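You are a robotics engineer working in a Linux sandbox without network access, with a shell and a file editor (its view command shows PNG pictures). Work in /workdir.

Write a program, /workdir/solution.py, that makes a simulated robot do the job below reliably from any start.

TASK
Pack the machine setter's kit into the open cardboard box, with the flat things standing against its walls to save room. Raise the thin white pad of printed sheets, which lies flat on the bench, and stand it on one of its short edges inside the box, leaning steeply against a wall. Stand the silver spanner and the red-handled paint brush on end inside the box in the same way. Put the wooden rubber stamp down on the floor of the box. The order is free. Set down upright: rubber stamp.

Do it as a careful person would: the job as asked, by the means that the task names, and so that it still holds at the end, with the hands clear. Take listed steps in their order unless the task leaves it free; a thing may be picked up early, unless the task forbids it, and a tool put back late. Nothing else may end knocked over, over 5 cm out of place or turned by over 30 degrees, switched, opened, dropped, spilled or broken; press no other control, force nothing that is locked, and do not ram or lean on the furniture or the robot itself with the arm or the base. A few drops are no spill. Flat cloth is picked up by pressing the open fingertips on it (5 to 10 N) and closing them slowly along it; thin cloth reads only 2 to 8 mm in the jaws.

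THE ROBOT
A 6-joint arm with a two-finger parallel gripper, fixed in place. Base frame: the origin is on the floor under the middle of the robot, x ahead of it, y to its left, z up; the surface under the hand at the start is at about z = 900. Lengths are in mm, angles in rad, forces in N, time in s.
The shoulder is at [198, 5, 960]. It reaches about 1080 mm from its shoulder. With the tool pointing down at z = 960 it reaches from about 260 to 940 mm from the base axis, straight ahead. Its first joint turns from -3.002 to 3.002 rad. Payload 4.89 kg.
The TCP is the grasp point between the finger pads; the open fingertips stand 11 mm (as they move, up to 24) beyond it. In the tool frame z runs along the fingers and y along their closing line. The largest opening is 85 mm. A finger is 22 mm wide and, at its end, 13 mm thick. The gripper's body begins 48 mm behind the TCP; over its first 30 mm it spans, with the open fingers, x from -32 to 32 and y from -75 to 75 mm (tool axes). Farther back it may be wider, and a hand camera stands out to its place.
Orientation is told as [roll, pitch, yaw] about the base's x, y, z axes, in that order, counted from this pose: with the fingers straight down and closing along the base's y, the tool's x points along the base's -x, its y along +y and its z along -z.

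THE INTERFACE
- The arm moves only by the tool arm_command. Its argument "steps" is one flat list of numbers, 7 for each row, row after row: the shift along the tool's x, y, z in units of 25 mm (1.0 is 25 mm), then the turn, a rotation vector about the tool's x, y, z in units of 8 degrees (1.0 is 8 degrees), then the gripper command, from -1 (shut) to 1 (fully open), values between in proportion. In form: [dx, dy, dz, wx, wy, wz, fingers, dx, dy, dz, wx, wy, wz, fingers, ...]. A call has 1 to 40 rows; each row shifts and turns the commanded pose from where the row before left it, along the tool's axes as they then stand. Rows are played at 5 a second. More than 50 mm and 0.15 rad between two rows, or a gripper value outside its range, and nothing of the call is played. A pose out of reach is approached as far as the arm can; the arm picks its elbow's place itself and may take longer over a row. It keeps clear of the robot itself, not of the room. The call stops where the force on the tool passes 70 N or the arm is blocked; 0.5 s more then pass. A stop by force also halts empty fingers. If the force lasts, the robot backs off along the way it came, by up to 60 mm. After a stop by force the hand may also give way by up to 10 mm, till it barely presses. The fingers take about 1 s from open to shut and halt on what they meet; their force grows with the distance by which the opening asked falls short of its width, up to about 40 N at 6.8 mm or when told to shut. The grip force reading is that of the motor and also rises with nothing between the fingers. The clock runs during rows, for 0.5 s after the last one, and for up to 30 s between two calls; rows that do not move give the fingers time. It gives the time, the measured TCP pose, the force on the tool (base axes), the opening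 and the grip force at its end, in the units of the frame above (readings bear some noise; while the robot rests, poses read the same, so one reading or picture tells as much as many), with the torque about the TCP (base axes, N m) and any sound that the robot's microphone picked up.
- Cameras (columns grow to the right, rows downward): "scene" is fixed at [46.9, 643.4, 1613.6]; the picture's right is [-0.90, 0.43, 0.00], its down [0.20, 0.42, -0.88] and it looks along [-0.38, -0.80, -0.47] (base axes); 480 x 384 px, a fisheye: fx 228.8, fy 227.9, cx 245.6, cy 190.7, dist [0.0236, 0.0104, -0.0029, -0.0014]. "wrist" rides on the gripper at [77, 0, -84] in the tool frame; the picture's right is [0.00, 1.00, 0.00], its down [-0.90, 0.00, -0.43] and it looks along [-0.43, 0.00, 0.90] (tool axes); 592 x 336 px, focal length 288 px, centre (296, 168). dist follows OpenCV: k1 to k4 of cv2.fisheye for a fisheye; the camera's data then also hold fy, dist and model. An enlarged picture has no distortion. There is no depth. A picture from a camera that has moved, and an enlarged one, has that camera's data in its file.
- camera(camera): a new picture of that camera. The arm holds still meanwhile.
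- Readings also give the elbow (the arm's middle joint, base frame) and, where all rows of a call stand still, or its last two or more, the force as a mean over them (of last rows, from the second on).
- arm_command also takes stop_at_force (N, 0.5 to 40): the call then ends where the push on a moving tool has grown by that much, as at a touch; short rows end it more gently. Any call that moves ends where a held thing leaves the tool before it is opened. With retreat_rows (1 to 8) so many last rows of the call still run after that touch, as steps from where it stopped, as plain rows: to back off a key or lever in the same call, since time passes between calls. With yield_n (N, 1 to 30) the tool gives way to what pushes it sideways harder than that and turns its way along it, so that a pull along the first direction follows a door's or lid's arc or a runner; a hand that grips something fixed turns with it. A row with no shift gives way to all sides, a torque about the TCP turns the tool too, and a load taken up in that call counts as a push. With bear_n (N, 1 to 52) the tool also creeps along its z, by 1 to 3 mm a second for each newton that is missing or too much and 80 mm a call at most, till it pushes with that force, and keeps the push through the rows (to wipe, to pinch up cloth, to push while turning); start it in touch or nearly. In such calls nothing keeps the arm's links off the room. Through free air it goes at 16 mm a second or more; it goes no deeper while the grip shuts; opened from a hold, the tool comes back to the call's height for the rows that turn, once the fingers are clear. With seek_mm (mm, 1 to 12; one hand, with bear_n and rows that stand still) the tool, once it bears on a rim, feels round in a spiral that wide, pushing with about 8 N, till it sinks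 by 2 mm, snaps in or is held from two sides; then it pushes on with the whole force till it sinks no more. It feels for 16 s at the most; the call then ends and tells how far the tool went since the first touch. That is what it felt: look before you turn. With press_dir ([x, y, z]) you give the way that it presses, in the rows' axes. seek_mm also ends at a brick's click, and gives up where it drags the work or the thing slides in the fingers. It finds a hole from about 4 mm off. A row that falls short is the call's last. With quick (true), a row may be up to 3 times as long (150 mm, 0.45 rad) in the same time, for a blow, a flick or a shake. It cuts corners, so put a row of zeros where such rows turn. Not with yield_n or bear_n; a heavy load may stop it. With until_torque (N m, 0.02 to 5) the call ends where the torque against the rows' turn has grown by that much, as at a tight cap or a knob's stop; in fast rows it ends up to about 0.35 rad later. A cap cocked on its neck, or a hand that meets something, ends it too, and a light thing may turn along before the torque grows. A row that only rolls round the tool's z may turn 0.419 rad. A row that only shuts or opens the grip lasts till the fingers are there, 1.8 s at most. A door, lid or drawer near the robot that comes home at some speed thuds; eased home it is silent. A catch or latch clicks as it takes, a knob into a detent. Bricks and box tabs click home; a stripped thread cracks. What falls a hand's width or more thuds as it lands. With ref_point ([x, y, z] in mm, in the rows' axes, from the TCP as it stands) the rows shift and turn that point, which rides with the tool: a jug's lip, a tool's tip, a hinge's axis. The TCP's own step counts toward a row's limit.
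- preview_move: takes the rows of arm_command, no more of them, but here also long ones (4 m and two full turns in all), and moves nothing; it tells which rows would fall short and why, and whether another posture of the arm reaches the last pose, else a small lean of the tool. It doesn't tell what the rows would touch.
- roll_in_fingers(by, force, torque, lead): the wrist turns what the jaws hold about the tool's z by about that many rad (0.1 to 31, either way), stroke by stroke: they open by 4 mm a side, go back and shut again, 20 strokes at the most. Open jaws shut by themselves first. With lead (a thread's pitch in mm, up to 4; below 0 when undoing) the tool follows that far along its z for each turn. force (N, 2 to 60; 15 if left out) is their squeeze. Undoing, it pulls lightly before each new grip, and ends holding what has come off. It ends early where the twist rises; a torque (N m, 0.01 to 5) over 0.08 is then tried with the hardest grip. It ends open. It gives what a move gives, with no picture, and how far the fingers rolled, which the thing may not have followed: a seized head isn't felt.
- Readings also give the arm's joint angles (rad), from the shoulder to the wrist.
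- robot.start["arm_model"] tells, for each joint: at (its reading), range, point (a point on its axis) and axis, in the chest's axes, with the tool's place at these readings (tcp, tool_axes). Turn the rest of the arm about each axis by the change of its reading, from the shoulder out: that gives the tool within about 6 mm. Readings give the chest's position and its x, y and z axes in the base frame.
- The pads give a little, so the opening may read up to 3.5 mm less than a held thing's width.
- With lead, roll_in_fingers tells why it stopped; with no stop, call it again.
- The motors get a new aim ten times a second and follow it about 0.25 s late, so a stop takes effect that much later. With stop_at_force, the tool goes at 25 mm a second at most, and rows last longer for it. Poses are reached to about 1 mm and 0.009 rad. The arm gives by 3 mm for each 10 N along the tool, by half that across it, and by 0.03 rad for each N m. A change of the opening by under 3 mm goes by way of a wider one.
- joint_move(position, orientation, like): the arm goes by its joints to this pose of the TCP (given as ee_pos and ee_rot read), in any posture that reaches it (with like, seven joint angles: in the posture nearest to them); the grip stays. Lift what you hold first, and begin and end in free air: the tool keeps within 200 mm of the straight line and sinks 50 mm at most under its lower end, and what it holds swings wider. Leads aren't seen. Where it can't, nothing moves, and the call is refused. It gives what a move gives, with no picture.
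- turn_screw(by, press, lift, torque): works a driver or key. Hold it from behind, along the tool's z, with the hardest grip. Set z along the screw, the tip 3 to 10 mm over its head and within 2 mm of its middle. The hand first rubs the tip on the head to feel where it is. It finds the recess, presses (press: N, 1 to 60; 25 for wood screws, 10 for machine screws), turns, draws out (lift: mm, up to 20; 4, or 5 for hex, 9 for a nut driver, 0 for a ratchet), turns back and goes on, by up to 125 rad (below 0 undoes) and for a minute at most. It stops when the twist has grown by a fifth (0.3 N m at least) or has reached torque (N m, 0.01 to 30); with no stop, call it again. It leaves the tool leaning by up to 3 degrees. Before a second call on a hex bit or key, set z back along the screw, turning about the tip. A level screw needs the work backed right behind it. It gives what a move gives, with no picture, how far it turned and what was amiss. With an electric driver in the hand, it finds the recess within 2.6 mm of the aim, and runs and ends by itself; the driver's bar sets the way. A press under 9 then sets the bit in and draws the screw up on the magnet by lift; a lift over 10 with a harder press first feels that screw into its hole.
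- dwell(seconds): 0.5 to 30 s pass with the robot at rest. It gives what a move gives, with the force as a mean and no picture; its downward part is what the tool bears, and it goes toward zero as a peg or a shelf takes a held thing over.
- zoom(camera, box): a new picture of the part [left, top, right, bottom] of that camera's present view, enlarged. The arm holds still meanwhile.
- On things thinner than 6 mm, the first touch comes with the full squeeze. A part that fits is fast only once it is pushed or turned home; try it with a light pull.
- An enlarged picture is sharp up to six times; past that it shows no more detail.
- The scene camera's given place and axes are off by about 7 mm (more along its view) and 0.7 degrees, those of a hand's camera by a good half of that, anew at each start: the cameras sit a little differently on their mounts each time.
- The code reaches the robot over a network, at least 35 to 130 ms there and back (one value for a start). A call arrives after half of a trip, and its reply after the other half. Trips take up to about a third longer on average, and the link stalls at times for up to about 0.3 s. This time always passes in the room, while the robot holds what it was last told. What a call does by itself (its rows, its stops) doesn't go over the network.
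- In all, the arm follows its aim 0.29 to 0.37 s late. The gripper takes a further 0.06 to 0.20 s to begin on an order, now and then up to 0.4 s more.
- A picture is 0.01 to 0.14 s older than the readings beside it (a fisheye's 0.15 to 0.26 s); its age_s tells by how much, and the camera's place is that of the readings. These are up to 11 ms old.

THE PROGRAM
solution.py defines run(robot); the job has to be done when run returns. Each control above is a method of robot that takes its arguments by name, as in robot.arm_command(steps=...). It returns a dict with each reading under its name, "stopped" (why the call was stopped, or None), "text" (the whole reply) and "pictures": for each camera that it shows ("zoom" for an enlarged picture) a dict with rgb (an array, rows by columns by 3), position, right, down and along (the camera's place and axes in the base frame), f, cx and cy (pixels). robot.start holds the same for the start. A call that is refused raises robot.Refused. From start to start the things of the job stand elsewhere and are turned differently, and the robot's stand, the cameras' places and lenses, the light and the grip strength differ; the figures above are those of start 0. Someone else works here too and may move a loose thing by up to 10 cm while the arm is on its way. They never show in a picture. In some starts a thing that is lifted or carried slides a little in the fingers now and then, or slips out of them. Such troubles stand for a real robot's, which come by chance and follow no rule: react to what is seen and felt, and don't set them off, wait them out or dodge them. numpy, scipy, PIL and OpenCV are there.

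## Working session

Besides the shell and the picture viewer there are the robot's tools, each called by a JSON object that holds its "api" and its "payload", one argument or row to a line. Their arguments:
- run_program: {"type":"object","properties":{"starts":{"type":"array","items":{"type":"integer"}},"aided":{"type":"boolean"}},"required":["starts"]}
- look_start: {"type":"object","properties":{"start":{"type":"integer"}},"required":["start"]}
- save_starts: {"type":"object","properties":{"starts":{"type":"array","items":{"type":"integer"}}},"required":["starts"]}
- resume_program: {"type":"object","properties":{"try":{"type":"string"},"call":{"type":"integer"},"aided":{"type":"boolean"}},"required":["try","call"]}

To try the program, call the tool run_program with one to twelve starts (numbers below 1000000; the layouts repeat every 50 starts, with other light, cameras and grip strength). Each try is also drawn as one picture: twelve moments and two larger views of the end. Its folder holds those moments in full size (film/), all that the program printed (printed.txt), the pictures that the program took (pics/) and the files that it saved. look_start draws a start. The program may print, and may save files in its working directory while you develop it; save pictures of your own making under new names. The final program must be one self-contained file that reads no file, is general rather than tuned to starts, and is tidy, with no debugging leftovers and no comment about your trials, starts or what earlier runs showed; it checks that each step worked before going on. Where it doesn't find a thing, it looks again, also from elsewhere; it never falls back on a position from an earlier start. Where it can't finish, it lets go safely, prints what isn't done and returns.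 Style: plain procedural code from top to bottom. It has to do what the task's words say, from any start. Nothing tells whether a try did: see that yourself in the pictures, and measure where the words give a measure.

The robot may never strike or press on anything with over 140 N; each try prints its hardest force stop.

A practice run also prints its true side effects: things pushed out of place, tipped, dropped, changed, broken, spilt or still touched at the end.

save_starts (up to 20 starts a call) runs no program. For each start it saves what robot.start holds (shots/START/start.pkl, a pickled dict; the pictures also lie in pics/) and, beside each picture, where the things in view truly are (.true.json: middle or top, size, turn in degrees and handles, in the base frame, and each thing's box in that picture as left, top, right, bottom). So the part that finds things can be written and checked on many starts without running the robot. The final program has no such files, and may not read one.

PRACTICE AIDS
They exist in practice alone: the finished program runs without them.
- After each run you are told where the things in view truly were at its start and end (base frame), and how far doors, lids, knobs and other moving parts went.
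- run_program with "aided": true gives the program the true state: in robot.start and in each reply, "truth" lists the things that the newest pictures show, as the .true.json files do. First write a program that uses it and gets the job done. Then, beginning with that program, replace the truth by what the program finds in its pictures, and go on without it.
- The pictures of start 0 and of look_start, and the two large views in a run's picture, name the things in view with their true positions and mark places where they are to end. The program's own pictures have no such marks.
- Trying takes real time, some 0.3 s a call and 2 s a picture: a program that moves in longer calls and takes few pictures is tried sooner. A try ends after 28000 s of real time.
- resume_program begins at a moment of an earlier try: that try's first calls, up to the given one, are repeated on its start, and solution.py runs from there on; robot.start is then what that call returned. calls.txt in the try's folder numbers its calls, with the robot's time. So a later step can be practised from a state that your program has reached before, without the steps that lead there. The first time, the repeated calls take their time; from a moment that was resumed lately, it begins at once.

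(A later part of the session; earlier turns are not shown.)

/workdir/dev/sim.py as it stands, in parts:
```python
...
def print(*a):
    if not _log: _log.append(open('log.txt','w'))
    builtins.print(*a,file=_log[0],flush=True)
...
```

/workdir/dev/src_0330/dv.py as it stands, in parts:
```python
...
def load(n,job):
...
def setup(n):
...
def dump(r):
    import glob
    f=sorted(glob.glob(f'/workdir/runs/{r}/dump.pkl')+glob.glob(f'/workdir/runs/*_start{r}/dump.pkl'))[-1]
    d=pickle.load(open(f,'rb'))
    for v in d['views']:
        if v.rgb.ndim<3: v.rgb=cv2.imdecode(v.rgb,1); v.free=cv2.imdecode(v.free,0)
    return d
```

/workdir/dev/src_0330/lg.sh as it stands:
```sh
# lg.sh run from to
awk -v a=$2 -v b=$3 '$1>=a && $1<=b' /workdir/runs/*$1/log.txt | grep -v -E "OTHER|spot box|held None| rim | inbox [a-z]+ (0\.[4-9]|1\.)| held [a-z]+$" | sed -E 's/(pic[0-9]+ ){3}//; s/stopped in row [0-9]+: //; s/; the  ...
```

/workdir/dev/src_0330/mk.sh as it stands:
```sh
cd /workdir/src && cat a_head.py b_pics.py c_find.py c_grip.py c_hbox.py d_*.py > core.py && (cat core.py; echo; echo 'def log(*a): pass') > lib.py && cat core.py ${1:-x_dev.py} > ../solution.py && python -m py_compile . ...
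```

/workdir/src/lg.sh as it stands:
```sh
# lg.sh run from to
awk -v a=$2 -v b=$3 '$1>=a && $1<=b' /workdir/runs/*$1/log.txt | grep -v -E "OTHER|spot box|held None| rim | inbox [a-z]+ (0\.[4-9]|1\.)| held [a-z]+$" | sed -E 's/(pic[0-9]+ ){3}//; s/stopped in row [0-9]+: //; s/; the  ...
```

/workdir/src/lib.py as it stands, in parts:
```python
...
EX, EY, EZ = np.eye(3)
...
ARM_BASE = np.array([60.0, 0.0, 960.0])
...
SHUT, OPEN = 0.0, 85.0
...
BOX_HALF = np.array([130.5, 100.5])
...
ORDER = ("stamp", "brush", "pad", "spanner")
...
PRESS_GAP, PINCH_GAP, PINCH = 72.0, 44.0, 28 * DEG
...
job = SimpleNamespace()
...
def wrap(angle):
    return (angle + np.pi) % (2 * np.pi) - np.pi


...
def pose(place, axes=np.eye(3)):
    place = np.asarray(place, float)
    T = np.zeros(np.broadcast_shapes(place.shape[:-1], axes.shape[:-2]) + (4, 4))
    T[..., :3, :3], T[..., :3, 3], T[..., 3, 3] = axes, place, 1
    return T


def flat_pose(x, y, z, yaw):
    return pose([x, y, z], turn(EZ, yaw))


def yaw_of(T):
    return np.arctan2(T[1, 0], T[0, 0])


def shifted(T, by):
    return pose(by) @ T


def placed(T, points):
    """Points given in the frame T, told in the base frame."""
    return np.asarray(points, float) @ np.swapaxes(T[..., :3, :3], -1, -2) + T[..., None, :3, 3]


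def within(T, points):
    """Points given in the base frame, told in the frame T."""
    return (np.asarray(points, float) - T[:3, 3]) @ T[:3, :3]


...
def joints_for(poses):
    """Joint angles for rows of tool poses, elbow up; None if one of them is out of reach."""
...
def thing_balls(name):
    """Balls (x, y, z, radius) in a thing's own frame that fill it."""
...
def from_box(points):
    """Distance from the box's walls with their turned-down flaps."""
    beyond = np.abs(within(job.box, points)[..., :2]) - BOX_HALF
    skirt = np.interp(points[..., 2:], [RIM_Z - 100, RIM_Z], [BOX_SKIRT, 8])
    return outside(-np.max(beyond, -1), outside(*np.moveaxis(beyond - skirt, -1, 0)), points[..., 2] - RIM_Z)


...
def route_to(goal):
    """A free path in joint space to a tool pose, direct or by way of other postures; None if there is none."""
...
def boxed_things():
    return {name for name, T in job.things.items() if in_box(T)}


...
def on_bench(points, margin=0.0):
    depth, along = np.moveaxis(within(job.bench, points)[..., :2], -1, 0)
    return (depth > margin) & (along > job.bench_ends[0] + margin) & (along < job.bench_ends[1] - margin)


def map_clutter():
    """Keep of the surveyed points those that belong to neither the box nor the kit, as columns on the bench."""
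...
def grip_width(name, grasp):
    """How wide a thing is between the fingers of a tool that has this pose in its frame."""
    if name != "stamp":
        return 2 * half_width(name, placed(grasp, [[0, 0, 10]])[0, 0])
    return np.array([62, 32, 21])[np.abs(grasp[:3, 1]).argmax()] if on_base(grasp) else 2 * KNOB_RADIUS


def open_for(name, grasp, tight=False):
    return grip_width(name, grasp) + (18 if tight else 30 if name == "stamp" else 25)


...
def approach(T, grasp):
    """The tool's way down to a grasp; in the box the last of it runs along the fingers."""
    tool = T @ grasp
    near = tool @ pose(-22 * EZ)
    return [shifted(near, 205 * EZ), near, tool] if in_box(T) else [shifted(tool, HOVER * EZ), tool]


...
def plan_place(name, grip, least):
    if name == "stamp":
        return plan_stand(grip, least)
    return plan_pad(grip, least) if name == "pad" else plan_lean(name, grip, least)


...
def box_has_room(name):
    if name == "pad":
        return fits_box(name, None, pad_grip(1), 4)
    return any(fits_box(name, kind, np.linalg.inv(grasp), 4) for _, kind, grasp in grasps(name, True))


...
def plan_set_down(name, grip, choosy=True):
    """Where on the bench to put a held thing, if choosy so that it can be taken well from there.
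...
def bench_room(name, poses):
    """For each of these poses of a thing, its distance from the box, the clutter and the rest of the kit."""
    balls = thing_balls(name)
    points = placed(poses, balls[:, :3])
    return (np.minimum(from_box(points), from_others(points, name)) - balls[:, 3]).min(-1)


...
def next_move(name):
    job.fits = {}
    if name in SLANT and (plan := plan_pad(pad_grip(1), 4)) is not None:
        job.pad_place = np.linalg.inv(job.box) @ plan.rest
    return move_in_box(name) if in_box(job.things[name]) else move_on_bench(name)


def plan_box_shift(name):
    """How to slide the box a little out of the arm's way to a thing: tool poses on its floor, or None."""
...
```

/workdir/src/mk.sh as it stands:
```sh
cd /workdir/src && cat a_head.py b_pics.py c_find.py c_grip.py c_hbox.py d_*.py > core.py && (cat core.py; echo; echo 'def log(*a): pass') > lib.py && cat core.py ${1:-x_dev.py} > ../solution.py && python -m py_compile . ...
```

```bash
cd /workdir/src; sh lg.sh 040_start171 0 999 | cut -c1-180
```

```text
 144 spot stamp 0.90 [164.6 -826.1 939.0 y99.0] err [2.1 1.1] 1.0 tilt 0 pic0
 144 move stamp take call2
 148 spot stamp 0.91 [161.2 -826.4 939.0 y99.0] err [2.3 4.5] 1.0 tilt 0 pic1
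 157 shut 30.80 32.00
 168 over pic2 inhand [-1.4 0.6 22.4] model [-7. 0.2 21.2] tilt 3 model 0 call11
 181 floor True 1.10
 190 MOVED stamp [ 455. -560. 1173.] 137.00 -> [ 455. -559. 945.] 137.00 tilt 0 pic3
 190 cpu 7.70
 190 TRUE {'pad': (0, [900.0, 906.0]), 'spanner': (1, [898.0, 909.0]), 'brush': (0, [900.0, 917.0]), 'stamp': (0, [906.0, 984.0])}
```

```bash
cd /workdir/src; cat t7.py; cat t33.py; cat t32.py; cat x_drop2.py
```

```text
from dv import *
from lib import *
def d(T): return None if T is None else (round(T[0,3]), round(np.degrees(np.arccos(-T[2,2]))), 'up' if T[2,0]>=-1e-6 else 'down')
def b(w): return (*within(job.bench,w[:3,3])[:2].round().tolist(),round(np.degrees(wrap(yaw_of(w)-yaw_of(job.bench)))))
for n in sys.argv[1:]:
    setup(n); job.dice=np.random.default_rng(1); job.aim=pose([200,-500,1300],TOOL_DOWN)
    for name in ORDER:
        t0=time.time(); o=f'{n} {name} {b(job.things[name])} '
        for _ in range(3):
            m=next_move(name)
            if m is None: o+='NONE'; break
            k,p=m
            if k=='slide': job.things[name]=p.way[-1]; o+=f'slide {p.gap} {d(p.press)} {len(p.way)} {b(p.way[-1])} '
            elif k=='shift': job.things[name]=plan_set_down(name,np.linalg.inv(p)).rest; o+=f'shift {d(p)} {b(job.things[name])} '
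            else:
                grip=p.grip if k=='pinch' else np.linalg.inv(p); o+=f'{k} {d(p) if k=="take" else ""} '
                q=plan_place(name,grip,7) or plan_place(name,grip,3)
                o+=f'place {"NONE" if q is None else within(job.box,q.rest[:3,3])[:2].round()}'
                if q: job.things[name]=q.rest; job.packed.add(name)
                break
        print(o,round(time.time()-t0,1),flush=True)
from dv import *
from lib import *
K=int(sys.argv[1]); names=sys.argv[2].split(',')
for n in sys.argv[3:]:
    setup(n); job.dice=np.random.default_rng(1); job.aim=pose([200,-500,1300],TOOL_DOWN); rng=np.random.default_rng(int(n))
    for name in ORDER:
        if name in names:
            keep=dict(job.things),set(job.packed); res=[]; t0=time.time()
            while len(res)<K:
                job.things,job.packed,job.failed=dict(keep[0]),set(keep[1]),[]
                rest=STAMP_RESTS[rng.choice([1,1,2])][:3,:3] if name=='stamp' else np.eye(3)
                balls=moved_balls(pose([0,0,0],rest),thing_balls(name))
                T=resting_in_box(balls,np.array([[*rng.uniform(-1,1,2)*BOX_HALF,rng.uniform(-3.14,3.14),0,0,0]]))[0]@pose([0,0,0],rest)
                b=moved_balls(T,thing_balls(name))
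                if (from_box(b[:,:3])-b[:,3]).min()<-4 or (from_others(b[:,:3],name)-b[:,3]).min()<-1: continue
                job.things[name]=T; s=''; p0=within(job.box,T[:3,3])[:2].round().tolist(),round(np.degrees(wrap(np.arctan2(*(T[:2,2] if name=='stamp' else T[:2,0])[::-1])-yaw_of(job.box))))
                for _ in range(9):
                    m=next_move(name)
                    if m is None:
                        u=plan_unpack(name)
                        if u is None: s+=f'NONE{p0}'; break
                        s+='u'+u[0][:2]+' '; job.packed.discard(u[0]); job.things.pop(u[0])
                    elif m[0]=='draw':
                        s+='d'; job.things[name]=shifted(job.things[name],(m[1][1][:3,3]-m[1][0][:3,3])*[1,1,0]); job.failed.append(m[1][0])
                    else:
                        s+=m[0][0].upper()
                        if m[0]=='shift' and plan_set_down(name,np.linalg.inv(m[1])) is None: s+='!'
                        break
                res.append(s)
            print(n,name,' | '.join(res),round(time.time()-t0),flush=True)
            job.things,job.packed=keep; job.failed=[]
        next_move(name) if name in SLANT else None
        grip=pad_grip(1) if name=='pad' else np.linalg.inv(next(g for c,k,g in sorted(grasps(name,True),key=lambda e:e[0]) if plan_place(name,np.linalg.inv(g),5) is not None))
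        job.things[name]=(plan_place(name,grip,7) or plan_place(name,grip,3)).rest; job.packed.add(name)
from dv import *
from lib import *
import lib, collections
r,n,name=sys.argv[1:4]
state(r,n)
for o in sys.argv[4:]: job.things.pop(o); job.packed.discard(o)
bp=lib.best_plan
def spy(plans,least=3,enough=22):
    c=collections.Counter()
    for cost,legs,p in sorted(plans,key=lambda e:e[0])[:60]:
        w=why(joints_for(line(legs[0][0])),*legs[0][1:]).split(' row ')
        c[w[0].split()[0]+(' '+w[1].split(' ',1)[1].split(' at')[0] if len(w)>1 else '')]+=1
    print(len(plans),c.most_common(5)); return bp(plans,least,enough)
lib.best_plan=spy
print(plan_grasp(name,job.things[name],0,for_box=False) is not None, plan_draw(name,0) is not None)

# ---- injected drops (development only): somewhere on the last part of the way to the box, or while lowering
_line_up=line_up
DROPS=None
def inject(name):
    rng=DEV.rng
    plan=plan_place(name,job.grip,10) or plan_place(name,job.grip,3)
    if plan is None: return False
    f=rng.uniform(*FRAC.get(name,(0.6,1.15)))
    if f<1:
        poses=path_poses(route_to(plan.way[0]),plan.way[0]); k=max(int(f*len(poses)),3)
    else:
        travel(plan.way[0]); poses=line(plan.way,8)[1:]; k=max(int((f-1)/0.25*len(poses)),3)
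    log('DROP',name,f,f'call{DEV.n}')
    if k>2: play(poses[:k-2])
    play(poses[k-2:k+1],[job.width+35]*len(poses[k-2:k+1])); play([job.aim]*7,[job.gap]*2+[0]*5)
    if job.width>2: play([job.aim]*4,[85]*4); play([job.aim]*6,[0]*6)
    pickle.dump(state(),open(f'state{DEV.n}.pkl','wb')); log('dropped',f'call{DEV.n}')
    check_hold()
def line_up(name):
    global DROPS
    if DROPS is None:
        rng=DEV.rng=np.random.default_rng(int(abs(job.bench[0,3])*1000)); DROPS=[str(n) for n in rng.choice(PICK,NPICK,replace=False)]
    if name in DROPS:
        DROPS.remove(name); inject(name)
    return _line_up(name)
FRAC={'pad':(0.75,1.15)}
PICK,NPICK=['stamp','brush','spanner','pad'],4
```

```bash
cd /workdir/src; sh mk.sh; cat > t38.py <<'E'
from dv import *
from lib import *
rows={}
for n in range(50):
    setup(n); e=job.bench_ends
    B=job.bench@pose([0,e[0],0])
    rows[n]=dict(base=within(B,ARM_BASE)[:2],ends=e,yaw=np.degrees(yaw_of(B)),box=np.linalg.inv(B)@job.box,**{k:np.linalg.inv(B)@T for k,T in job.things.items()},points=job.points,bench=job.bench)
    r=rows[n]
    if n<50: print(n,r['base'].round(),round(r['yaw']),round(np.ptp(e)),*[f"{k[:2]}({r[k][0,3]:.0f},{r[k][1,3]:.0f})" for k in ('box','stamp','pad','brush','spanner')],round(np.degrees(yaw_of(r['box']))))
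pickle.dump(rows,open('../data/rows.pkl','wb'))
E
python t38.py
```

```text
0 [-389.  718.] -45 1617 bo(207,600) st(210,318) pa(74,969) br(108,1130) sp(117,1399) 170Traceback (most recent call last):
  File "/workdir/src/t38.py", line 5, in <module>
    setup(n); e=job.bench_ends
    ~~~~~^^^
  File "/workdir/src/dv.py", line 33, in setup
    views,pts,tr=load(n,job)
                 ~~~~^^^^^^^
  File "/workdir/src/dv.py", line 6, in load
    d=pickle.load(open(f'/workdir/data/cal{n}.pkl','rb'))
                  ~~~~^^^^^^^^^^^^^^^^^^^^^^^^^^^^^^^^^^
FileNotFoundError: [Errno 2] No such file or directory: '/workdir/data/cal1.pkl'
```

```bash
cd /workdir/src; ls ../data | tr '\n' ' '; cat > t38.py <<'E'
from dv import *
from lib import *
import glob
rows={}
for f in sorted(glob.glob('/workdir/runs/03[3-9]_*/')):
    r=f.split('/')[3]; n=int(r[9:])%50
    st=sorted(glob.glob(f+'state*.pkl'),key=lambda s:int(s.split('state')[1][:-4]))
    if not st or int(st[0].split('state')[1][:-4])>40 or r[:3] in('036','037','038'): continue
    j=pickle.load(open(st[0],'rb'))
    if len(j['things'])==4: rows[n]=j
for n in sorted(rows):
    j=rows[n]; e=j['bench_ends']; B=j['bench']@pose([0,e[0],0]); P=dict(box=j['box'],**j['things'])
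    print(n,within(B,ARM_BASE)[:2].round(),round(np.degrees(yaw_of(B))),round(np.ptp(e)),*["%s(%.0f,%.0f)"%(k[:2],*within(B,P[k][:3,3])[:2]) for k in ('box','stamp','pad','brush','spanner')],round(np.degrees(yaw_of(P['box'])-yaw_of(B)))%180)
pickle.dump(rows,open('../data/rows.pkl','wb'))
E
python t38.py
```

```text
bench.pkl box2.pkl box2c.pkl cal0.pkl cal12.pkl cal17.pkl cal20.pkl cal23.pkl cal27.pkl cal28.pkl cal43.pkl cal5.pkl cal9.pkl flat_spanner.pkl held2_brush.pkl held2_spanner.pkl held_spanner.pkl inbox.pkl raw0.pkl raw12.pkl raw17.pkl raw20.pkl raw23.pkl raw27.pkl raw28.pkl raw43.pkl raw5.pkl raw9.pkl 0 [-388.  712.] -45 1606 bo(209,595) st(213,311) pa(77,964) br(109,1122) sp(117,1394) 170
1 [-319.  626.] 0 1595 bo(239,603) st(163,29) pa(130,890) br(213,1165) sp(70,1227) 160
2 [-269.  624.] 0 1603 bo(217,563) st(199,28) pa(102,819) br(301,1230) sp(95,1353) 15
3 [-386.  710.] -45 1602 bo(267,607) st(186,148) pa(187,860) br(255,1224) sp(128,1508) 167
4 [-320.  677.] 0 1611 bo(154,700) st(118,138) pa(129,1048) br(271,1264) sp(39,1350) 83
5 [-269.  666.] 0 1602 bo(133,591) st(32,30) pa(63,1017) br(264,1063) sp(87,1447) 15
6 [-337.  665.] -45 1604 bo(120,576) st(175,100) pa(92,936) br(79,1197) sp(117,1520) 177
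7 [-335.  722.] -45 1568 bo(244,578) st(237,146) pa(154,824) br(112,1147) sp(198,1445) 0
8 [-268.  727.] 0 1605 bo(203,619) st(62,163) pa(130,882) br(90,1110) sp(86,1390) 18
9 [-387.  633.] 45 1610 bo(254,587) st(486,166) pa(193,894) br(116,1248) sp(280,1257) 15
10 [-318.  625.] 0 1598 bo(163,626) st(68,149) pa(62,1076) br(278,1112) sp(115,1398) 0
11 [-388.  657.] -45 1589 bo(281,596) st(217,197) pa(120,865) br(236,1140) sp(149,1258) 94
12 [-269.  724.] 0 1607 bo(218,596) st(57,116) pa(138,903) br(260,1119) sp(126,1488) 170
13 [-320.  673.] 0 1608 bo(223,662) st(100,151) pa(125,968) br(145,1149) sp(90,1322) 168
14 [-337.  663.] -45 1601 bo(123,588) st(159,247) pa(90,1020) br(104,1210) sp(47,1432) 87
15 [-286.  657.] -45 1590 bo(279,643) st(111,167) pa(224,1003) br(54,1153) sp(245,1377) 1
16 [-336.  693.] -45 1581 bo(214,592) st(142,169) pa(59,840) br(151,1085) sp(136,1362) 179
17 [-289.  704.] -45 1558 bo(135,556) st(433,72) pa(59,1011) br(290,1136) sp(128,1450) 2
18 [-318.  675.] 0 1610 bo(200,510) st(65,177) pa(89,943) br(131,1222) sp(162,1407) 177
19 [-336.  703.] -45 1589 bo(222,600) st(131,200) pa(126,909) br(154,1176) sp(208,1464) 166
20 [-387.  653.] -45 1588 bo(127,631) st(210,375) pa(93,941) br(223,1174) sp(172,1448) 6
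21 [-382.  701.] -45 1605 bo(290,579) st(251,124) pa(83,972) br(173,1121) sp(201,1267) 3
22 [-284.  699.] -45 1600 bo(156,638) st(119,317) pa(97,1015) br(91,1172) sp(137,1368) 14
23 [-268.  624.] 0 1604 bo(177,613) st(90,55) pa(96,889) br(230,1018) sp(70,1526) 159
34 [-335.  705.] -45 1595 bo(154,622) st(395,35) pa(72,1066) br(264,1160) sp(181,1290) 175
35 [-269.  723.] 0 1607 bo(180,549) st(132,218) pa(133,981) br(238,1187) sp(141,1460) 88
37 [-320.  674.] 0 1613 bo(143,575) st(117,46) pa(97,882) br(213,1135) sp(84,1291) 82
38 [-320.  725.] 0 1609 bo(184,627) st(60,129) pa(104,962) br(199,1096) sp(126,1448) 92
39 [-336.  702.] -45 1588 bo(163,649) st(110,172) pa(75,1003) br(276,1059) sp(67,1299) 179
40 [-335.  705.] -45 1591 bo(189,650) st(181,176) pa(128,930) br(241,1097) sp(159,1272) 104
41 [-320.  722.] 0 1608 bo(234,574) st(103,195) pa(137,992) br(219,1164) sp(72,1499) 7
43 [-387.  748.] -45 1591 bo(287,558) st(167,267) pa(194,818) br(280,1116) sp(78,1209) 0
44 [-337.  649.] -45 1581 bo(277,569) st(194,70) pa(145,901) br(299,1161) sp(127,1292) 175
45 [-386.  699.] -45 1596 bo(173,614) st(176,363) pa(115,924) br(278,1021) sp(202,1285) 87
46 [-337.  713.] -45 1563 bo(282,539) st(288,176) pa(172,859) br(274,1172) sp(85,1386) 94
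47 [-387.  709.] -45 1600 bo(229,581) st(281,257) pa(176,887) br(233,1250) sp(81,1357) 93
48 [-387.  648.] -45 1582 bo(206,574) st(487,90) pa(82,938) br(266,974) sp(88,1491) 2
49 [-337.  666.] -45 1604 bo(157,614) st(371,329) pa(91,1009) br(195,1253) sp(36,1336) 81
```

```bash
cd /workdir/src; cat > t39.py <<'E'
# synthetic layouts: stand and clutter of one start, kit of others
from dv import *
from lib import *
import lib as L
rows=pickle.load(open('../data/rows.pkl','rb')); ks=sorted(rows)
def frame(j): return j['bench']@pose([0,j['bench_ends'][1],0])
def make(seed):
    rng=np.random.default_rng(seed)
    while True:
        a=rows[rng.choice(ks)]; job.__dict__.update(pickle.loads(pickle.dumps(a))); job.packed=set(); job.failed=[]; job.pad_place=None; job.lost=set(); job.fits={}; job.held=None; job.box_shifted=False
        same=[k for k in ks if abs(yaw_of(rows[k]['bench'])-yaw_of(a['bench']))<0.2]
        big=job.points[cKDTree(job.points).query(job.points,30)[0][:,-1]<12]; job.points=big; job.things={}; map_clutter()
        def pick(name):
            b=rows[rng.choice(same)]; T=frame(a)@np.linalg.inv(frame(b))@(b['box'] if name=='box' else b['things'][name])
            return flat_pose(*(T[:2,3]+rng.uniform(-25,25,2)),T[2,3],yaw_of(T)+rng.uniform(-.1,.1) if name=='box' else rng.uniform(-3.14,3.14))
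        for _ in range(20):
            job.box=pick('box')
            if from_box(job.points).min()>12 and not (np.abs(within(job.box,job.points)[:,:2])<BOX_HALF).all(1).any(): break
        else: continue
        for name in ORDER:
            for _ in range(30):
                T=pick(name)
                if bench_room(name,T[None])[0]>22 and on_bench(placed(T,thing_balls(name)[:,:3]),8).all(): job.things[name]=T; break
            else: break
        else: break
    job.dice=np.random.default_rng(1); job.gap=job.width=OPEN
def b(w): return (*within(job.bench,w[:3,3])[:2].round().tolist(),round(np.degrees(wrap(yaw_of(w)-yaw_of(job.bench)))))
def at(T): job.aim=job.tool=T; job.joints=joints_for(T[None])[0]
def to(T):
    ok=route_to(T) is not None
    if not ok and joints_for(shifted(job.aim,60*EZ)[None]) is not None: at(shifted(job.aim,60*EZ)); ok=route_to(T) is not None
    at(T); return '' if ok else 'NOROUTE '
def flow():
    home=job.aim; out=''
    for name in ORDER:
        o=f'{name[:2]}: '
        for _ in range(5):
            at(home); job.held=None; m=next_move(name); T=job.things[name]
            if m is None:
                if name!='pad' and not job.box_shifted and (w:=plan_box_shift(name)) is not None:
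                    by=w[2][:3,3]-w[1][:3,3]; job.things.update({k:shifted(job.things[k],by) for k in boxed_things()}); job.box=shifted(job.box,by); job.box_shifted=True; o+='box '; continue
                o+=f'NONE{b(T)} room={box_has_room(name)} '; break
            k,p=m; o+=k+' '
            if k=='slide': job.gap=job.width=p.gap; o+=to(approach(T,p.press)[0]); job.things[name]=p.way[-1]
            elif k=='shift': job.gap=job.width=open_for(name,p); o+=to(approach(T,p)[0]); job.things[name]=plan_set_down(name,np.linalg.inv(p)).rest
            else:
                job.gap=job.width=PINCH_GAP if k=='pinch' else open_for(name,p)
                o+=to(p.way[0] if k=='pinch' else approach(T,p)[0])
                if k=='pinch': at(p.lift[-1])
                grip=p.grip if k=='pinch' else np.linalg.inv(p); job.held,job.grip=name,grip; job.gap=0; job.width=6 if k=='pinch' else grip_width(name,p)
                q=plan_place(name,grip,10) or plan_place(name,grip,3)
                if q is None: o+='NOPLACE '
                else: o+=to(q.way[0]); job.things[name]=q.rest; job.packed.add(name)
                break
        else: o+='NOEND '
        out+=o
    return out
if __name__=='__main__':
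    for seed in range(int(sys.argv[1]),int(sys.argv[2])):
        t0=time.time(); make(seed); print(seed,round(np.degrees(yaw_of(job.bench))),flow(),round(time.time()-t0),flush=True)
E
timeout 200 python t39.py 0 4
```

```text
0 -45 st: take br: take pa: slide pinch sp: take  33
1 -45 st: take br: take pa: slide pinch sp: shift take  55
2 -45 st: take br: take pa: slide pinch sp: take  36
3 0 st: take br: take pa: slide pinch sp: shift take  36
```

```bash
cd /workdir/src; mkdir -p /tmp/off && cp lib.py dv.py t39.py /tmp/off/ && cd /tmp/off && sed -i "s#/workdir/src#/tmp/off#" dv.py && sed -i "s#'../data#'/workdir/data#" t39.py && (OMP_NUM_THREADS=1 nohup nice -n 19 python t39.py 4 160 > /workdir/src/syn.txt 2>&1 &) ; cd /workdir/src; cat x_dev.py x_drop2.py > /tmp/x.py; echo "PICK,NPICK=['stamp','brush','spanner','pad'],2" >> /tmp/x.py; sh mk.sh /tmp/x.py
```

```text
(no output)
```

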